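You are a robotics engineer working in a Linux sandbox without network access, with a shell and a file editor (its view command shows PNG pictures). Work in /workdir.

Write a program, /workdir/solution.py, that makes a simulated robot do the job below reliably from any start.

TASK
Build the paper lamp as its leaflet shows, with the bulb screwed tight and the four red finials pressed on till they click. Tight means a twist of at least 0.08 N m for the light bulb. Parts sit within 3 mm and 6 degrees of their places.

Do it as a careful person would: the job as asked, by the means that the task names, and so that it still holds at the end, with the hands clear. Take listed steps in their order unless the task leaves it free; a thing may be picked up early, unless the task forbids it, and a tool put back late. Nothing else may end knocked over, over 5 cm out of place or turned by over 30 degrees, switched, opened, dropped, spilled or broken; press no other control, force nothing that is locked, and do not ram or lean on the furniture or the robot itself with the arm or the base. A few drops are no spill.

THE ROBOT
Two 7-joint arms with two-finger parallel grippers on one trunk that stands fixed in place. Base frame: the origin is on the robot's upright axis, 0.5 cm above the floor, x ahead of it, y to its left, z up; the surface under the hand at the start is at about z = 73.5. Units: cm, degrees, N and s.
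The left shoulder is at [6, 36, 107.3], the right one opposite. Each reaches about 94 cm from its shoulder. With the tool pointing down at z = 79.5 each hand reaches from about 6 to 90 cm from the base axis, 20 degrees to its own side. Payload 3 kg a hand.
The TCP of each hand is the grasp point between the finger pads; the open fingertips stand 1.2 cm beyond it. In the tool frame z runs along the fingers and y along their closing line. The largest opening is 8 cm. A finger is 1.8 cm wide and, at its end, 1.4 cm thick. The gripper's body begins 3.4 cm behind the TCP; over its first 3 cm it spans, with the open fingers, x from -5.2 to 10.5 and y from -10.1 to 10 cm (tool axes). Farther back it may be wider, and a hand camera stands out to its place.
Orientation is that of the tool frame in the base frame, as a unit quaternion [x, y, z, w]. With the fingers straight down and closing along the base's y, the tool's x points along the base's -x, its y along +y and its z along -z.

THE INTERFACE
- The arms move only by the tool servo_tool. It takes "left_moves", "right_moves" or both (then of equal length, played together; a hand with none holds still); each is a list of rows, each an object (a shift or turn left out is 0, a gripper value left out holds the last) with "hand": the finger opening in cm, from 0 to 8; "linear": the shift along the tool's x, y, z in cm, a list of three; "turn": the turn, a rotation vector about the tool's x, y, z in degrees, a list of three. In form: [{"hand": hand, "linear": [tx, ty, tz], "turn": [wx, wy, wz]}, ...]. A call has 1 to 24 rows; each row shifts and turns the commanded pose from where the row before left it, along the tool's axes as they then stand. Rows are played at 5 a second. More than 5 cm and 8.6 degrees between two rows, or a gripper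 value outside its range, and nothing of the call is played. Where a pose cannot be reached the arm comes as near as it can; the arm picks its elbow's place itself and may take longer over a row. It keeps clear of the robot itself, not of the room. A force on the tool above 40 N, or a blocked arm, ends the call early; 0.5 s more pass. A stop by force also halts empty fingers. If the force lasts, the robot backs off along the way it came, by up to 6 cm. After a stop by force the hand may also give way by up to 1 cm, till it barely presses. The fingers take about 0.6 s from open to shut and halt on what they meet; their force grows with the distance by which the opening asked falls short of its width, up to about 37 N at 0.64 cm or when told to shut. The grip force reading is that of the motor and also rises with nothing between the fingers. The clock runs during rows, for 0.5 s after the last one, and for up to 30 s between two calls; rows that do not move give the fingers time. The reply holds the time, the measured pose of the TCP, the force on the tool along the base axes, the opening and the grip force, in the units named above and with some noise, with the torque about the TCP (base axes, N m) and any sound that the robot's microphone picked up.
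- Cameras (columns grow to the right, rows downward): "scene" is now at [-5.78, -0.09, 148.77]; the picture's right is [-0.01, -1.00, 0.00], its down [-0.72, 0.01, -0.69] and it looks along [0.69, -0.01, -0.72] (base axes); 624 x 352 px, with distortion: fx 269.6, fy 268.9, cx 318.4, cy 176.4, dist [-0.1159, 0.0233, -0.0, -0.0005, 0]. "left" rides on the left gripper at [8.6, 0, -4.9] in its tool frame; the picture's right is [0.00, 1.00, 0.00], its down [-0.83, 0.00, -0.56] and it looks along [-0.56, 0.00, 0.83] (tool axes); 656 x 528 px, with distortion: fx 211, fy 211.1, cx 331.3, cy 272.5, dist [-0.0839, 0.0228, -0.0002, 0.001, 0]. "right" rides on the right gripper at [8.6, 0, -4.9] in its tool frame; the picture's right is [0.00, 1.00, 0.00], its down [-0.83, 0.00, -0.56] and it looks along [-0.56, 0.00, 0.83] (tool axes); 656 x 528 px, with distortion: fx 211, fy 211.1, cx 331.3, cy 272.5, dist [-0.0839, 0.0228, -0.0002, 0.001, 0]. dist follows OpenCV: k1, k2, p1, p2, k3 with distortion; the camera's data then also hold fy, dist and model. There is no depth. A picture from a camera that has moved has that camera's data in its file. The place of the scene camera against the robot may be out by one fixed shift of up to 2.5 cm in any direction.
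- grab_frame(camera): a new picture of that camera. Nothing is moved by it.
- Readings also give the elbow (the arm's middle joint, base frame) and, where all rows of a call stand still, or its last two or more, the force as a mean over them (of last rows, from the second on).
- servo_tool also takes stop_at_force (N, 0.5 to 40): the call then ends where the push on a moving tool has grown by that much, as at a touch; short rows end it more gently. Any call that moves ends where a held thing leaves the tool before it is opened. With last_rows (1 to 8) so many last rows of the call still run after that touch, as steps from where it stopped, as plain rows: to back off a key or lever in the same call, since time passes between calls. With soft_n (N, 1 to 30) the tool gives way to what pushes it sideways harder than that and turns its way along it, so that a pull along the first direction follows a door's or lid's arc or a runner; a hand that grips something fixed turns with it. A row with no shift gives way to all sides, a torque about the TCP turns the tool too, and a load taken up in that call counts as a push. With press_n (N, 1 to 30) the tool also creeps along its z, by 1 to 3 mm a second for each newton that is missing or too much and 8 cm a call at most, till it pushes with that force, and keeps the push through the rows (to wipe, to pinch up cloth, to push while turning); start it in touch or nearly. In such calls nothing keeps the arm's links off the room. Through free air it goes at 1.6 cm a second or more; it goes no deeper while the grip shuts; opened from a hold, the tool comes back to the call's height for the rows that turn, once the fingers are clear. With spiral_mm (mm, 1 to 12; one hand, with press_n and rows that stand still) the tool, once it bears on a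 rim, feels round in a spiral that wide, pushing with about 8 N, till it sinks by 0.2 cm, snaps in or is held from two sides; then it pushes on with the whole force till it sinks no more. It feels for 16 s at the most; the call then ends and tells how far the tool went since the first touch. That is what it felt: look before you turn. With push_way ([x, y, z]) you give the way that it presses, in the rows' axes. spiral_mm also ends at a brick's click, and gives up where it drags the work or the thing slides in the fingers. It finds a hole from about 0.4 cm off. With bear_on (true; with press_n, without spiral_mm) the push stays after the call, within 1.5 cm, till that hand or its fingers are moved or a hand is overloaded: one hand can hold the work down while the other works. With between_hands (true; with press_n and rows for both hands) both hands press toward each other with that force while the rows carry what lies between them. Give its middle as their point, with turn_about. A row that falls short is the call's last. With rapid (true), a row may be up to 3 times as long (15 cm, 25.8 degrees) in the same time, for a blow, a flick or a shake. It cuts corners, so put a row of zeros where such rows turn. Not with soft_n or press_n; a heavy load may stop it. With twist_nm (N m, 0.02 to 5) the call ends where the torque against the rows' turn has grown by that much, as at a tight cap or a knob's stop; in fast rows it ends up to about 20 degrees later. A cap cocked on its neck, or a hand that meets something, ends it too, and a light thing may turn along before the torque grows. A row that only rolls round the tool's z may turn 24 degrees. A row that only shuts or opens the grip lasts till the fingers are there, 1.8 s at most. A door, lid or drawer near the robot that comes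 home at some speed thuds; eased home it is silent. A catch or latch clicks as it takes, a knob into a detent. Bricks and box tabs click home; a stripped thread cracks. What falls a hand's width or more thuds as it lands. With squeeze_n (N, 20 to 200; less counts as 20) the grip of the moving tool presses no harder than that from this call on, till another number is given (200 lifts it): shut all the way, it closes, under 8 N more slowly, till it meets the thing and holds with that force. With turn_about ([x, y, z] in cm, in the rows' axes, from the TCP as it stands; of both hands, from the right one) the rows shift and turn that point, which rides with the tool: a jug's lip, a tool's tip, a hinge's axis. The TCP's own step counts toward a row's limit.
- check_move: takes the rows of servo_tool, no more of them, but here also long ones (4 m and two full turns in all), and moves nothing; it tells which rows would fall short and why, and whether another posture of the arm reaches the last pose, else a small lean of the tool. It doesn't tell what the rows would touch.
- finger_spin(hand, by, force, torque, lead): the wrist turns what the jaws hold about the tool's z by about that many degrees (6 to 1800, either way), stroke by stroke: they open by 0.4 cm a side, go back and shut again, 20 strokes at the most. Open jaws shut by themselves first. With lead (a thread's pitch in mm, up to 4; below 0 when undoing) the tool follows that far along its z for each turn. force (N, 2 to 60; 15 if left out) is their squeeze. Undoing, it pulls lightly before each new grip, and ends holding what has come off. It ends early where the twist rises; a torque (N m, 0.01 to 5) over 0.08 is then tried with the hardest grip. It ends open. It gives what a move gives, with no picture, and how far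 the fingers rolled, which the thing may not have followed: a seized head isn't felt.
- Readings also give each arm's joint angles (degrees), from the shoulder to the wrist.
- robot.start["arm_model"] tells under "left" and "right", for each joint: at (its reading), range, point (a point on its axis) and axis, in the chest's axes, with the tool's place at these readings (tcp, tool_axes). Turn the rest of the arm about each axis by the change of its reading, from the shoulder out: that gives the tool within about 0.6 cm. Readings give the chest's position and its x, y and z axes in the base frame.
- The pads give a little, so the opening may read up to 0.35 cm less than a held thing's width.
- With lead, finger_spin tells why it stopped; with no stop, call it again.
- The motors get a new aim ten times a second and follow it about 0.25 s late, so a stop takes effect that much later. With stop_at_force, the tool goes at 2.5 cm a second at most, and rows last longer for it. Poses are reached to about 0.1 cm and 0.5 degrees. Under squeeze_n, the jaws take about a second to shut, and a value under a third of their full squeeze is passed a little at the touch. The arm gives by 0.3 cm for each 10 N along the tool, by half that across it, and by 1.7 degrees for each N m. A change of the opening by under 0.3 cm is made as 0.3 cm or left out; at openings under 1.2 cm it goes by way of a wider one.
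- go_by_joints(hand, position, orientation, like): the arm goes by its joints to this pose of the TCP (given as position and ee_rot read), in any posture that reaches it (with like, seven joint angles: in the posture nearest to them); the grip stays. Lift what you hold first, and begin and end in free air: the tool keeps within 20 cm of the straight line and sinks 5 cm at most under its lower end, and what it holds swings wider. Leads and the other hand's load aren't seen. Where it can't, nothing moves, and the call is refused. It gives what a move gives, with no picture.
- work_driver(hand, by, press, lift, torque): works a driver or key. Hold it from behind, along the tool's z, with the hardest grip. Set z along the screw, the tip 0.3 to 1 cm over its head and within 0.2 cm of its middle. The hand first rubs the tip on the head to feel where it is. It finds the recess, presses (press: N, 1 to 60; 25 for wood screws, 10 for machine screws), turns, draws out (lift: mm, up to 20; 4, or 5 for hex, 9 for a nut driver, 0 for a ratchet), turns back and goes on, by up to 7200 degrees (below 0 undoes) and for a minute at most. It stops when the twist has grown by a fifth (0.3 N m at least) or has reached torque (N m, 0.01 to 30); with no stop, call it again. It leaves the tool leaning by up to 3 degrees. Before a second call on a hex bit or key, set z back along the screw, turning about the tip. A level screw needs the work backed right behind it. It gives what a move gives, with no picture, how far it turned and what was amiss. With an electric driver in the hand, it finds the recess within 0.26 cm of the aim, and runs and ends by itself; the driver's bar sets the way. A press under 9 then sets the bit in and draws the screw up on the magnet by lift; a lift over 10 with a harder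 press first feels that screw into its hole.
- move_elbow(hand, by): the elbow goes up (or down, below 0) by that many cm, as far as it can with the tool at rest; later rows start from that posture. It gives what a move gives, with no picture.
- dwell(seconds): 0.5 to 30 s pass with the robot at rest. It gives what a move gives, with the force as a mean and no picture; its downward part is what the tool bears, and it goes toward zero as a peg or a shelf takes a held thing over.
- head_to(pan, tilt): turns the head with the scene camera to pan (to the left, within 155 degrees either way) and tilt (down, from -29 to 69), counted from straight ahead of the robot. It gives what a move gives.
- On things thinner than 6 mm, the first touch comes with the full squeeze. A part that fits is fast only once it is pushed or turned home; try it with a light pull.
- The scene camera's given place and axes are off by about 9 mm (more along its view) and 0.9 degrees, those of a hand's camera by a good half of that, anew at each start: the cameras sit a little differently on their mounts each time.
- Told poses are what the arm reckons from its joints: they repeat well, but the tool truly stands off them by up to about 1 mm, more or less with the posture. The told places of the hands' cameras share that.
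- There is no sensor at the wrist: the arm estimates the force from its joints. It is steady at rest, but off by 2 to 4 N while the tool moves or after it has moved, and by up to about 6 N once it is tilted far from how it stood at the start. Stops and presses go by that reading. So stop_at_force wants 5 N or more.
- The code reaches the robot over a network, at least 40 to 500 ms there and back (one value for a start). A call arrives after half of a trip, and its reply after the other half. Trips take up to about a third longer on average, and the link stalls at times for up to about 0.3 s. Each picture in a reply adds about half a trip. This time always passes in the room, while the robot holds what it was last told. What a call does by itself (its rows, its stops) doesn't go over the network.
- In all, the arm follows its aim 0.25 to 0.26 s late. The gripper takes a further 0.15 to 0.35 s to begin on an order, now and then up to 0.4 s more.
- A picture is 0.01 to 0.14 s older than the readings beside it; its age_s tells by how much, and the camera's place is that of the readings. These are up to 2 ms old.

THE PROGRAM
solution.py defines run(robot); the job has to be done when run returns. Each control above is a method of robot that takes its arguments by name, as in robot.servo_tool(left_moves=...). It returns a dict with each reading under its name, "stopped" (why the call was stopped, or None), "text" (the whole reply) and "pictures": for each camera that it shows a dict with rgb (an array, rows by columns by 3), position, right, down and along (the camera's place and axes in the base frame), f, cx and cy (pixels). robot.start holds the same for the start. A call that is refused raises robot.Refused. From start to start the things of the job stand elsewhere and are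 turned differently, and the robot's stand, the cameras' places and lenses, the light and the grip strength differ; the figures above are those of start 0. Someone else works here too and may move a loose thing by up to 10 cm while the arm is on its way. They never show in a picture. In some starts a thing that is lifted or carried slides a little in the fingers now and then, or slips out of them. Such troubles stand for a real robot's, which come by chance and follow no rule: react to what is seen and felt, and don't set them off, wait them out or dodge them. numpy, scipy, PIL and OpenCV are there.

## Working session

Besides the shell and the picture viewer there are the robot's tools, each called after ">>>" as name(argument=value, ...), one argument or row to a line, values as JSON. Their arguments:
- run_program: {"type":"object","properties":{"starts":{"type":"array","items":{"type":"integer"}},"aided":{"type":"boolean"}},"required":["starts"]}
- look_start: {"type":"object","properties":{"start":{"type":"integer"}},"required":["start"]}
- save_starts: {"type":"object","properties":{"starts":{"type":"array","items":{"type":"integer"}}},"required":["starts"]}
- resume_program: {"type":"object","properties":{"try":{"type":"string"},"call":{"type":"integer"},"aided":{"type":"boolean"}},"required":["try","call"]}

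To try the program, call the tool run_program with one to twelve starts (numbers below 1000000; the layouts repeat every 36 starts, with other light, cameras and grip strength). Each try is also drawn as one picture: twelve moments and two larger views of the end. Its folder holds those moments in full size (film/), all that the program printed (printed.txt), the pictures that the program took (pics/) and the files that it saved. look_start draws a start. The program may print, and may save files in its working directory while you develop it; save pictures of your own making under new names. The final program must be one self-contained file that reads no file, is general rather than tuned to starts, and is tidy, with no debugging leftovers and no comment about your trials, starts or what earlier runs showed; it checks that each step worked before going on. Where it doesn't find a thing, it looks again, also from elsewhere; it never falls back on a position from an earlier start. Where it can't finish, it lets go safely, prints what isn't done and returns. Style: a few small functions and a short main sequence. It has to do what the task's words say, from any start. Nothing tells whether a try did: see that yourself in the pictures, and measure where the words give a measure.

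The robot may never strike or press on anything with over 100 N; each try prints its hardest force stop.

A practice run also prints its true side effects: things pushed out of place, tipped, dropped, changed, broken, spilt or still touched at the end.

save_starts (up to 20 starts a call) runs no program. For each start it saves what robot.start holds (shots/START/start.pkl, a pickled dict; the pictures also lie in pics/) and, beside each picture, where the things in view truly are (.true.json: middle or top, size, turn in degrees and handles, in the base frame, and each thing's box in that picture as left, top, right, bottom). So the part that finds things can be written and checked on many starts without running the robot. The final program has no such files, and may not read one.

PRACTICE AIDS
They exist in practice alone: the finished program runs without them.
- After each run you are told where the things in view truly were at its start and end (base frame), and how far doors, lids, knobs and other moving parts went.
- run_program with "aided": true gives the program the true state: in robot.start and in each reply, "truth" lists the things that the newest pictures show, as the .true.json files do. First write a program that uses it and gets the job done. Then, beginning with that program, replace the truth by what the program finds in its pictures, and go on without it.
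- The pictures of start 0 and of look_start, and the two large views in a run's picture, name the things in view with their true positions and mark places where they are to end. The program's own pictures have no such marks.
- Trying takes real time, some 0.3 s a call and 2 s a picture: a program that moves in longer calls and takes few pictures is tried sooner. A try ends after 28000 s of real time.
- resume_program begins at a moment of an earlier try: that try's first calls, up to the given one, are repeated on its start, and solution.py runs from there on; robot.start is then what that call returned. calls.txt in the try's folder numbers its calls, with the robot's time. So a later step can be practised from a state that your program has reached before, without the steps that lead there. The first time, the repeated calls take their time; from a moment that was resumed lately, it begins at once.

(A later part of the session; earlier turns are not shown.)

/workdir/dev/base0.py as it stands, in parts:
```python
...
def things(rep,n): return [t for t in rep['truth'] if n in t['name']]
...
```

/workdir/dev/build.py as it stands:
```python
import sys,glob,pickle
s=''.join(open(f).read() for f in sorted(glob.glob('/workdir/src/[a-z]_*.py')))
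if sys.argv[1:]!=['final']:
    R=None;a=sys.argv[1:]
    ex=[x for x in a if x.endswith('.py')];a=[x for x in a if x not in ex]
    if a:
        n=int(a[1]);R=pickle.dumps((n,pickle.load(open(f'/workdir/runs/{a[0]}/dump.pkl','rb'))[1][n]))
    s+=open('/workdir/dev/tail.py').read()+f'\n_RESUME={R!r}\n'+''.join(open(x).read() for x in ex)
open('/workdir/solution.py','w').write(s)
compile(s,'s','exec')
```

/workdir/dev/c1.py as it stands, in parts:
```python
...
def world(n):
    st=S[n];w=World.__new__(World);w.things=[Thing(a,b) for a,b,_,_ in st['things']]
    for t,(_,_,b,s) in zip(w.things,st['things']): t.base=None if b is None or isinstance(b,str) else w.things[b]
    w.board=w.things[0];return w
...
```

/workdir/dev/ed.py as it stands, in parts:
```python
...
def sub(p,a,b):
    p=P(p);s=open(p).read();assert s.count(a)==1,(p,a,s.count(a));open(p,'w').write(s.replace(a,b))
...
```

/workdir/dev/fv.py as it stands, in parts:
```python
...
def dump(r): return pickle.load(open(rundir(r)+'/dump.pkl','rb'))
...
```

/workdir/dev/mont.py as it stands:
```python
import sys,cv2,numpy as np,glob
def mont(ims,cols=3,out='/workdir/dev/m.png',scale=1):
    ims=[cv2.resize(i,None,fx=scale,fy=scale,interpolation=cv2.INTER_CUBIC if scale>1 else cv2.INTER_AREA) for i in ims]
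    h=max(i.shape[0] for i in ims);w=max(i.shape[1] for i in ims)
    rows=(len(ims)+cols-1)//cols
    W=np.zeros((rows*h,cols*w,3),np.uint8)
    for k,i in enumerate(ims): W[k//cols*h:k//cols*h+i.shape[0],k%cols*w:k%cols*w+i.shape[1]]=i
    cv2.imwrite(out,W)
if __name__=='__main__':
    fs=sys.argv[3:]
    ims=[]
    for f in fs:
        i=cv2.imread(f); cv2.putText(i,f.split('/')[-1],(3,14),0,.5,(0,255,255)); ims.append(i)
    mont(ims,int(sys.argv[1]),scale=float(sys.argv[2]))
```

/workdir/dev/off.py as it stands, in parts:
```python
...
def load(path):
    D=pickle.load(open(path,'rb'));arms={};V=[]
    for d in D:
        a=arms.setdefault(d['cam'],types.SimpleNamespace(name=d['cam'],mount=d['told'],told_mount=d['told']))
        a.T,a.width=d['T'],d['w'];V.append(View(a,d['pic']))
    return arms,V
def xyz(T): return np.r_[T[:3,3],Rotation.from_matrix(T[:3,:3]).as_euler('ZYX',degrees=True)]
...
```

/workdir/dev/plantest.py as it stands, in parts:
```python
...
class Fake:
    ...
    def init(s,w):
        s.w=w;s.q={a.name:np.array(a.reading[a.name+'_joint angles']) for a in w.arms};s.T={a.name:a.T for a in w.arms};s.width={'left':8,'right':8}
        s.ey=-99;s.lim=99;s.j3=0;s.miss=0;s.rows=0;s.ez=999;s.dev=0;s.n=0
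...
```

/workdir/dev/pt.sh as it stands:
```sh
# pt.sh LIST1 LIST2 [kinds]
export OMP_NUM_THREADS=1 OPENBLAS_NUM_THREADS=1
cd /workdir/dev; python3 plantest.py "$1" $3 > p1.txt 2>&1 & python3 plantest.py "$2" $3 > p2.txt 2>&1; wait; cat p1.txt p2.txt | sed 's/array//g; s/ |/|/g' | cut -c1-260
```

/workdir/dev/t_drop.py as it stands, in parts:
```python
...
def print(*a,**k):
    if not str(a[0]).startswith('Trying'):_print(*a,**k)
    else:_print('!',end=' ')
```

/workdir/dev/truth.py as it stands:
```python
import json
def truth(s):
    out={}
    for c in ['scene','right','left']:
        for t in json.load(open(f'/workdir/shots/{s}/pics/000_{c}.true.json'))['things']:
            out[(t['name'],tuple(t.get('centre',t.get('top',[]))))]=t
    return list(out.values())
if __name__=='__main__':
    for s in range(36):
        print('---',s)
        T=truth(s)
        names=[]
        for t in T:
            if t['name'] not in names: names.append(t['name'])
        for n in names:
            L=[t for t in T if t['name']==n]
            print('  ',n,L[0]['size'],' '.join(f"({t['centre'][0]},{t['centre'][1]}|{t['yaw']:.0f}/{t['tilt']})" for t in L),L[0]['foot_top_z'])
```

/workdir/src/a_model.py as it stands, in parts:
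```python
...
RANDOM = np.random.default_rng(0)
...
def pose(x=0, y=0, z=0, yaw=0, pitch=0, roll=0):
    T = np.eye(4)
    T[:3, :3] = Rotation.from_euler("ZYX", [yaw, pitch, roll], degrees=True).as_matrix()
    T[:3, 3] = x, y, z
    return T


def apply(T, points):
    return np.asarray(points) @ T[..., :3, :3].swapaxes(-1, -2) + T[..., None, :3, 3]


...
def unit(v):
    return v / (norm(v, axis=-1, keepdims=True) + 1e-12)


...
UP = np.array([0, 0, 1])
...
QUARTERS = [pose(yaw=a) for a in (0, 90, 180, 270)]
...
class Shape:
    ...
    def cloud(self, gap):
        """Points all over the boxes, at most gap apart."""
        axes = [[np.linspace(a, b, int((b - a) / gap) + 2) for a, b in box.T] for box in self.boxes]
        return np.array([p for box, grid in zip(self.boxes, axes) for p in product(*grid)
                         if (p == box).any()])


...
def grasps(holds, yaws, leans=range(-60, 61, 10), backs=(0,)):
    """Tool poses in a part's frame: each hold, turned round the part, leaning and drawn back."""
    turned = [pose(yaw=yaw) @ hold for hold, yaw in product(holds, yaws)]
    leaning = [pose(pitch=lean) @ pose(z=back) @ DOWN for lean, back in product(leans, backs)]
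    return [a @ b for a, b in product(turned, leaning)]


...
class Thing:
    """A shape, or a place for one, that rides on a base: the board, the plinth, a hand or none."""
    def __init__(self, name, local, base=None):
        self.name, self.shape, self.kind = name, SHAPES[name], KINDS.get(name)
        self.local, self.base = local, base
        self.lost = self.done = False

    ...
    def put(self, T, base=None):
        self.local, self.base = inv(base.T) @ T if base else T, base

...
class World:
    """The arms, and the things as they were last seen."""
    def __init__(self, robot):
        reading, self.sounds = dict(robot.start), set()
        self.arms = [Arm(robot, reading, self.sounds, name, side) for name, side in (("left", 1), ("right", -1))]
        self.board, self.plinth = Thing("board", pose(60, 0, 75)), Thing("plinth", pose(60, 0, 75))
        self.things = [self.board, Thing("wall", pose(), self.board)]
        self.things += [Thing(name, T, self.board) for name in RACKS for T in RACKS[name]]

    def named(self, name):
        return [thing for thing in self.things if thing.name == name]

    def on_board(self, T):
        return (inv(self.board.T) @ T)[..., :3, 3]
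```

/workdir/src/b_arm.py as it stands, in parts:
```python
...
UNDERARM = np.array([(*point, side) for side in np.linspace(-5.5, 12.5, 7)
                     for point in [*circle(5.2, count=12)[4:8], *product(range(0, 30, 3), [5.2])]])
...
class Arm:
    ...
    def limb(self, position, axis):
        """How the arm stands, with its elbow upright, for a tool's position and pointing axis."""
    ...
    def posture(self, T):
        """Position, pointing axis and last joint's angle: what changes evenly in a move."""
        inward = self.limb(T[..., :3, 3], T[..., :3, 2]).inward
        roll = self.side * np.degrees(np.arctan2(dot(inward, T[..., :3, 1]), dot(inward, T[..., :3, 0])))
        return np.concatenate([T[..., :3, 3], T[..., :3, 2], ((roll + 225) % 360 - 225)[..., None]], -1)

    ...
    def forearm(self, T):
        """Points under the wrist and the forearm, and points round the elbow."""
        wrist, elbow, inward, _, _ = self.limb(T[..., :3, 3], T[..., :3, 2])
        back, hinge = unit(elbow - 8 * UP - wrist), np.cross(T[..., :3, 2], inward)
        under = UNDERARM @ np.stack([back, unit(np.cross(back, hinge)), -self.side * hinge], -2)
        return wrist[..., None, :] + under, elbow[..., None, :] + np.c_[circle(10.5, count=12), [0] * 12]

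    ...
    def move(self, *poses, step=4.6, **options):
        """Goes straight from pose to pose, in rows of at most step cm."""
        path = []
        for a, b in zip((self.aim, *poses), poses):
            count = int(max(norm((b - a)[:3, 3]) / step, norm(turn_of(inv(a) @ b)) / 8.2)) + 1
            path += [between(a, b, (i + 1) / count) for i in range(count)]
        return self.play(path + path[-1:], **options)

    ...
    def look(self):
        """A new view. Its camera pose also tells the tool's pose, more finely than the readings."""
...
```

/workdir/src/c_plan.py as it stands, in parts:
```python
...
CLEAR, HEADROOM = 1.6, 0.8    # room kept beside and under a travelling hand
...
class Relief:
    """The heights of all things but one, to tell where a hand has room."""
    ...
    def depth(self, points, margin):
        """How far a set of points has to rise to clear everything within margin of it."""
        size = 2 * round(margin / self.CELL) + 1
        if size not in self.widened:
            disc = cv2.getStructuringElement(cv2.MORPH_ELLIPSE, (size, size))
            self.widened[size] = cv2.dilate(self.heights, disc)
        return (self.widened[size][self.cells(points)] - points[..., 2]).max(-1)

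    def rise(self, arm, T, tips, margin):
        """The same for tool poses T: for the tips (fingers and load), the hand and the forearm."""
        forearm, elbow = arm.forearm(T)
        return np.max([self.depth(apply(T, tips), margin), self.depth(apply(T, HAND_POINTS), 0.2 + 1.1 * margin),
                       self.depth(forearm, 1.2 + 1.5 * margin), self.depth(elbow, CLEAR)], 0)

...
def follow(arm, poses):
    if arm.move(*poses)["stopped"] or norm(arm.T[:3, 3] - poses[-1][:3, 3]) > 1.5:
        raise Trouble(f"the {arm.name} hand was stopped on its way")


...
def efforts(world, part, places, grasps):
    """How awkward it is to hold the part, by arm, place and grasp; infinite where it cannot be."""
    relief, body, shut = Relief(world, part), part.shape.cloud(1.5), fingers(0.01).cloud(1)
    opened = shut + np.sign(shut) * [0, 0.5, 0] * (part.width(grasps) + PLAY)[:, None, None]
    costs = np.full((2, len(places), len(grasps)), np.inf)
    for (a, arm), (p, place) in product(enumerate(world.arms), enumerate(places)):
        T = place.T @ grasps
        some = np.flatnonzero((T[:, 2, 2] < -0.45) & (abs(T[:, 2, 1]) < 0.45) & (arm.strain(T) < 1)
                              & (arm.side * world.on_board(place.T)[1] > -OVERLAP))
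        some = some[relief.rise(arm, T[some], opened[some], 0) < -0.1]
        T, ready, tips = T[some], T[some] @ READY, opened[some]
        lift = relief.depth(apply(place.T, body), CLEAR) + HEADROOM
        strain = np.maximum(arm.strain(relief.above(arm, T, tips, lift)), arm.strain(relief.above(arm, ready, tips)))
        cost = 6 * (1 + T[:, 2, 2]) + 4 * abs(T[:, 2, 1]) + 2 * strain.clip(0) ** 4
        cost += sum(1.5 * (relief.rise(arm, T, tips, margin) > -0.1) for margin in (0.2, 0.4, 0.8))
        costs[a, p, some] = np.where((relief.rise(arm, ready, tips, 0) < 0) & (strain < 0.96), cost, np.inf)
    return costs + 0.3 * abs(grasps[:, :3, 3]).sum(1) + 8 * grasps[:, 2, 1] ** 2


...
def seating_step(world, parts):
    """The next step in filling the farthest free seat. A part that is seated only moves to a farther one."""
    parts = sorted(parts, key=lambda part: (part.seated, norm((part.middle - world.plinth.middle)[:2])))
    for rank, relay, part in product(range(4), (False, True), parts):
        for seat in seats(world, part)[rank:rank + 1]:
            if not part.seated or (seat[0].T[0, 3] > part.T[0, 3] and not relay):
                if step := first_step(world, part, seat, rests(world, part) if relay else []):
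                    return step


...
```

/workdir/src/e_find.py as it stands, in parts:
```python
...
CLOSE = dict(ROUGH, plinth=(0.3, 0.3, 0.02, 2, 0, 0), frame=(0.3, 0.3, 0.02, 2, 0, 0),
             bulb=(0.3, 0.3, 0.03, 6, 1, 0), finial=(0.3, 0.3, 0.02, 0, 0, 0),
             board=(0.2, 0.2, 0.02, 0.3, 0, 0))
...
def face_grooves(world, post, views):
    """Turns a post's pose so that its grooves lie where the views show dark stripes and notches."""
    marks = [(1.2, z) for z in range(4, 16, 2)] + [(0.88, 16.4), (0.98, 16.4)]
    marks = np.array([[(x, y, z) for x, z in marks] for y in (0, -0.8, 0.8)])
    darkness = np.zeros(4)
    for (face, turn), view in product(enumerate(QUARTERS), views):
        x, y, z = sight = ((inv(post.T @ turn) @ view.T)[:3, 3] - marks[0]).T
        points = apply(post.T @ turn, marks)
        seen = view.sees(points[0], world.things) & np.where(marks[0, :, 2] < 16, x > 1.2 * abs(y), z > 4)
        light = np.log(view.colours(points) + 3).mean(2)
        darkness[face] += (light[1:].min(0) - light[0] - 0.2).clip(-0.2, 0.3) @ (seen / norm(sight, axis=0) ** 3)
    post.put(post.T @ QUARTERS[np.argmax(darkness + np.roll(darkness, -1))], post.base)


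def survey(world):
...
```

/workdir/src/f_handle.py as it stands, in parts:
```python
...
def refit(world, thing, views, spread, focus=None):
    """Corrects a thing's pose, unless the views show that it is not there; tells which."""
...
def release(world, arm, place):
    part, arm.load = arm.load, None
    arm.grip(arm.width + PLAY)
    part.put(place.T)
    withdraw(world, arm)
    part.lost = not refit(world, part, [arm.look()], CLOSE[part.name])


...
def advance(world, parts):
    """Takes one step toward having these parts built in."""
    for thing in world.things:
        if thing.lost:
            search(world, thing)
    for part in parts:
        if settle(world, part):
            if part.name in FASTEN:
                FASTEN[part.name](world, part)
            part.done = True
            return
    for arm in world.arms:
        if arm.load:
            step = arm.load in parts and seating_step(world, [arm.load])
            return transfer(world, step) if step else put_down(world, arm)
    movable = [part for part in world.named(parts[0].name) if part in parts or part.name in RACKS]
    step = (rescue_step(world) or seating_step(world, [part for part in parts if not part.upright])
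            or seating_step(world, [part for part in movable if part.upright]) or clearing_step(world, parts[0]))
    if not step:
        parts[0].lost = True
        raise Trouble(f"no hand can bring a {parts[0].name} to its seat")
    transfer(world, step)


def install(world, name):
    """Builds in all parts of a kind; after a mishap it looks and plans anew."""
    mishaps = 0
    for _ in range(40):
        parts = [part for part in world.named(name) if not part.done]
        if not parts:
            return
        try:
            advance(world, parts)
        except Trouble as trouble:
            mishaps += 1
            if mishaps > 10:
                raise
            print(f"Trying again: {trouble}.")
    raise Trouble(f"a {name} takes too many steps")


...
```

```bash
cd /workdir; cat dev/p4.py dev/off.py dev/mk.py; grep -E "^ *44[4-7]" runs/030_start24/calls.txt | cut -c1-200; ls runs/030_start24 | grep -v "^v"
```

```text
from plantest import *
def why(w,part,n=2,G=None):
    G=usable_grasps(part) if G is None else np.array(G);relief=Relief(w,part);shut=fingers(0.01).cloud(1);op=shut + np.sign(shut) * [0, 0.5, 0] * (part.width(G) + PLAY)[:, None, None];o=[]
    lift = relief.depth(apply(part.T, part.shape.cloud(1.5)), CLEAR) + HEADROOM
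    for arm in w.arms:
        T=part.T@G;k=(T[:,2,2]<-.45)&(abs(T[:,2,1])<.45)&(arm.strain(T)<1.2);T=T[k];tips=op[k]
        if not k.any():continue
        A,B=relief.above(arm,T,tips,lift),relief.above(arm,T@READY,tips)
        V=np.array([relief.depth(apply(T,tips),.2)+.1,relief.depth(apply(T,HAND_POINTS),.6)+.1,relief.depth(arm.forearm(T)[0],1.9)+.1,relief.depth(arm.forearm(T)[1],CLEAR)+.1,relief.rise(arm,T@READY,tips,.2),10*(arm.strain(T)-1),10*(arm.strain(A)-.96),10*(arm.strain(B)-.96)]).clip(0)
        for i in np.argsort(V.clip(0,3).sum(0))[:n]:
            hp=HAND_POINTS[relief.depth(apply(T[i],HAND_POINTS)[:,None],.6).argmax()];L=[arm.limb(t[:3,3],t[:3,2]) for t in (T[i],A[i])]
            o.append((V[:,i].clip(0,3).sum(),arm.name[0],f'ok{(V.sum(0)==0).sum()}',*[f'{a}{v:.1f}' for a,v in zip('tips hand arm elbow ready reach reachA reachB'.split(),V[:,i]) if v>0],hp if V[1,i] else '','x,z',(inv(w.board.T)@T[i])[:3,[0,2]].T.ravel(),f'span {L[0].span:.1f},{L[1].span:.1f} bend {L[0].bend:.2f},{L[1].bend:.2f} roll {arm.posture(T[i])[6]:.0f}'))
    for x in sorted(o,key=lambda x:x[0])[:n]:print('  ',*x[1:])
def build(w,*names):
    for n in names:
        for p in w.named(n):
            if not p.done:p.put(seats(w,p)[0][0].T,w.plinth);p.done=True
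near=lambda w,n,at:min(w.named(n),key=lambda t:norm(w.on_board(t.T)[:2]-at))
import sys,time,types,pickle,glob
sys.path.insert(0,'/workdir/dev')
from truth import truth
from mont import mont
exec(''.join(open(f).read() for f in sorted(glob.glob('/workdir/src/[a-z]_*.py'))))
np.set_printoptions(precision=2,suppress=True,linewidth=220)
def load(path):
    D=pickle.load(open(path,'rb'));arms={};V=[]
    for d in D:
        a=arms.setdefault(d['cam'],types.SimpleNamespace(name=d['cam'],mount=d['told'],told_mount=d['told']))
        a.T,a.width=d['T'],d['w'];V.append(View(a,d['pic']))
    return arms,V
def xyz(T): return np.r_[T[:3,3],Rotation.from_matrix(T[:3,:3]).as_euler('ZYX',degrees=True)]
def draw(v,group,things,z=2,pad=25):
    P,n,_=v.contours(group,things);uv=v.pixels(P)
    if not len(uv): uv=np.array([[0,0],[655,527.]])
    lo=np.clip(uv.min(0)-pad,0,[600,480]).astype(int);hi=np.clip(uv.max(0)+pad,20,[656,528]).astype(int)
    if z>20: z=z/max(hi-lo)
    im=cv2.resize((255*(np.asarray(v.picture['rgb'])[lo[1]:hi[1],lo[0]:hi[0],::-1]/255)**.7).astype(np.uint8),None,fx=z,fy=z,interpolation=cv2.INTER_CUBIC)
    for p in ((uv-lo+.5)*z-.5): cv2.circle(im,(int(round(p[0])),int(round(p[1]))),1,(0,255,0),-1)
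    return im
"""true worlds of all layouts, with the bulb's pose fitted to the start pictures"""
from off import *
def mkworld(s,robot=None):
    T=truth(s);N=lambda n:[t for t in T if n in t['name']]
    st=pickle.load(open(f'/workdir/shots/{s}/start.pkl','rb'))
    robot=robot or types.SimpleNamespace();robot.start=st
    w=World(robot)
    ps=sorted(N('post'),key=lambda t:t['centre'][1]);z=N('plinth')[0]['foot_top_z'][0]
    d=np.subtract(ps[3]['centre'],ps[0]['centre']);yaw=np.degrees(np.arctan2(-d[0],d[1]))
    w.board.put(pose(*ps[0]['centre'][:2],z,yaw)@pose(-11.5,-14.4))
    t=N('plinth')[0];w.plinth.put(pose(*t['centre'][:2],z,t['yaw']))
    w.things+=[Thing('leaflet',w.board.T@pose(21,0,TABLE,pitch=-63)),w.plinth]
    for p,a in zip(w.named('post'),(-90,0,0,-90)):p.local=p.local@pose(yaw=a)
    t=N('frame')[0];w.things.append(Thing('frame',pose(*t['centre'][:2],z,t['yaw'])))
    t=N('bulb')[0];w.things.append(Thing('bulb',pose(*t['centre'],0,t['tilt'])@pose(z=-3.3)));w.bt=t
    for t in N('finial'): w.things.append(Thing('finial',pose(*t['centre'][:2],t['foot_top_z'][0])))
    return w,st
if __name__=='__main__':
    B={}
    for s in range(36):
        w,st=mkworld(s);b=w.named('bulb')[0];t=w.bt;R=[]
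        V=[View(a,st['pictures'][a.name]) for a in w.arms]
        for v in V:
            fit(w,w.board,[v],(0,)*6,(0.4,0.4,0.6,0.5,0.5,0.5))
        l=w.named('leaflet')[0];sl=best_match(w,l,[w.board.T@pose(21,y,TABLE,pitch=-63) for y in range(-10,11,5)],V,(2,2.5,0,6,0,0))
        for a in range(0,360,20):
            b.put(pose(*t['centre'],a,t['tilt'])@pose(z=-3.3));r=match(w,b,V,(.1,.1,.03,8,0,0))
            R.append((r-norm(apply(b.T,[[0,0,3.3]])[0]-t['centre'])*.2,b.T))
        r,T=max(R,key=lambda x:x[0]);B[s]=(T,l.T);o=inv(w.board.T)@T
        print(f"{s}:{r:.2f}({o[0,3]:.0f},{o[1,3]:.0f},{np.degrees(np.arctan2(o[1,2],o[0,2])):.0f}) b{w.board.T[0,3]:.0f},{w.board.T[1,3]:.0f} n{len(w.named('finial'))}",end=' | ',flush=True)
    pickle.dump(B,open('bulbs.pkl','wb'))
444 795.7 s grab_frame
445 798.1 s servo_tool
446 799.2 s servo_tool
447 800.2 s servo_tool
calls.txt
dump.pkl
film
film.png
log.txt
pics
printed.txt
solution.py
```

```bash
cd /workdir/dev; cat > ws.py <<'E'
"""the program's world at a call of a run, with a kinematic robot"""
from plantest import *
def world_at(run,n):
    d=glob.glob(f'/workdir/runs/{run}')[0];s=int(d.split('start')[1])
    F,S=pickle.load(open(d+'/dump.pkl','rb'));R=Fake();R.start=pickle.load(open(f'/workdir/shots/{s%36}/start.pkl','rb'));w=World(R);R.init(w);R.o=run;R.kind=None
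    w.things=[Thing(a,b) for a,b,_,_ in S[n]['things']];A={a.name:a for a in w.arms}
    for t,(_,_,b,seat) in zip(w.things,S[n]['things']): t.base=None if b is None else A.get(b) or w.things[b];t.lost,t.done=seat[:2]
    w.board,w.plinth=w.named('board')[0],w.named('plinth')[0]
    V={v['pic']['id']:v for f in F for v in f['views']}
    for a,dd in zip(w.arms,S[n]['arms']):
        vars(a).update(dd);a.load=next((t for t in w.things if t.base is a),None)
        T=V[max(i for i in V if i<=n and V[i]['cam']==a.name)]['T']
        a.reading[a.name+'_position']=T[:3,3];a.reading[a.name+'_ee_rot']=Rotation.from_matrix(T[:3,:3]).as_quat();a.aim=R.T[a.name]=T
    return w,R,F,S
E
cat > q1.py <<'E'
from ws import *
w,R,F,S=world_at('030_start24',446);a=w.arms[1];T=a.T;T[:3,3]=[74.72,-22.77,76.84]
f,e=a.forearm(T);rel=Relief(w)
print([ (m,round(float(rel.depth(f,m)),1)) for m in (0,.6,1.2,1.5,1.8,2.4,3)])
D=[]
for t in w.things:
    c=apply(t.T,t.shape.cloud(1)) if t.name!='wall' else np.zeros((1,3));d=norm(c[:,None]-f,axis=2);i,j=np.unravel_index(d.argmin(),d.shape);D.append((d.min().round(1),t.name,w.on_board(pose(*c[i])),UNDERARM[j]))
    if d.min()<4:
        L=a.limb(T[:3,3],T[:3,2]);back,h=unit(L.elbow-8*UP-L.wrist),np.cross(T[:3,2],L.inward);M=np.stack([back,unit(np.cross(back,h)),-a.side*h]);print(t.name,(c[i]-L.wrist)@inv(M),apply(inv(T),c[[i]]))
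for x in sorted(D,key=lambda x:x[0])[:4]:print(*x)
print(xyz(inv(w.board.T)@T),a.posture(T))
E
python3 q1.py
```

```text
[(0, -0.1), (0.6, -0.1), (1.2, -0.1), (1.5, -0.1), (1.8, -0.1), (2.4, 0.9), (3, 0.9)]
post [-2.56  4.6   9.26] [[ 11.47  -6.39 -15.46]]
panel [-4.03  6.72  8.48] [[ 10.91  -6.27 -12.9 ]]
0.3 post [-2.57 -5.77 20.74] [-2.6  4.5  9.5]
2.7 panel [-2.47 -5.42 18.14] [-2.6  4.5  9.5]
4.2 panel [  0.54 -22.3   14.92] [-5.2  0.  -5.5]
8.1 post [ 9.83 -5.79 20.74] [-5.2  0.  12.5]
[   3.72  -11.32    2.27   89.85  -19.84 -179.72] [ 74.72 -22.77  76.84   0.     0.34  -0.94  76.87]
```

```bash
cd /workdir/dev; cat ed.py; cat > e11.py <<'E'
from ed import *
sub('c','self.depth(forearm, 1.2 + 1.5 * margin), self.depth(elbow, CLEAR)], 0)','self.depth(forearm, 1.2 + 1.5 * margin) + 0.6, self.depth(elbow, CLEAR)], 0)')
sub('c','(seat[0].T[0, 3] > part.T[0, 3] and not relay)','(seat[0].T[0, 3] > part.T[0, 3] + 0.01 and not relay)')
sub('c','''    if arm.move(*poses)["stopped"] or norm(arm.T[:3, 3] - poses[-1][:3, 3]) > 1.5:
''','''    if arm.move(*poses)["stopped"] or not np.allclose(arm.T, poses[-1], atol=[0.06] * 3 + [1.2]):
''')
sub('c','''    return costs + 0.3 * abs(grasps[:, :3, 3]).sum(1) + 8 * grasps[:, 2, 1] ** 2
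''','''    whim = RANDOM.uniform(0, world.mishaps / 3, len(grasps))    # after a mishap, other grasps get a chance
    return costs + 0.3 * abs(grasps[:, :3, 3]).sum(1) + 8 * grasps[:, 2, 1] ** 2 + whim
''')
sub('a','reading, self.sounds = dict(robot.start), set()','reading, self.sounds, self.mishaps = dict(robot.start), set(), 0')
sub('a','self.lost = self.done = False','self.lost = self.unsure = self.done = False')
sub('e','''    post.put(post.T @ QUARTERS[np.argmax(darkness + np.roll(darkness, -1))], post.base)
''','''    post.put(post.T @ QUARTERS[np.argmax(darkness + np.roll(darkness, -1))], post.base)
    post.unsure = not post.upright    # a lying post shows too few of its faces
''')
sub('f','''    part.lost = not refit(world, part, [arm.look()], CLOSE[part.name])
''','''    part.lost = not refit(world, part, [arm.look()], CLOSE[part.name]) or part.unsure
''')
sub('f','''            part.done = True
''','''            part.done, world.mishaps = True, 0
''')
sub('f','''    mishaps = 0
    for _ in range(40):''','''    for _ in range(50):''')
sub('f','''            mishaps += 1
            if mishaps > 10:''','''            world.mishaps += 1
            if world.mishaps > 8:''')
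E
python3 e11.py; cd ..; SMOKE=1 sh dev/pt.sh "[2]" "[3]" | cut -c1-150; python3 dev/build.py
```

```text
import glob
P=lambda p:glob.glob(f'/workdir/src/{p}_*.py')[0] if len(p)==1 else '/workdir/'+p
def sub(p,a,b):
    p=P(p);s=open(p).read();assert s.count(a)==1,(p,a,s.count(a));open(p,'w').write(s.replace(a,b))
def cut(p,a,z,b):
    p=P(p);s=open(p).read();i=s.index(a);j=s.index(z,i) if z else len(s);open(p,'w').write(s[:i]+b+s[j:])
2|bu l37/40|po l0 l10 l0 l0|pa r10 r0 r0 r0|fr l0|fi l0 r10 r0 r25|| ey42 j26 d0.4 n44 lim7:4 89s
3|bu r6s20* r46/30|po l10 l0 l0 l0|pa l10 r20 r10 l0 r10|fr l0|fi l10 r35 r5|| ey40 j28 d0.5 n81 101s
```

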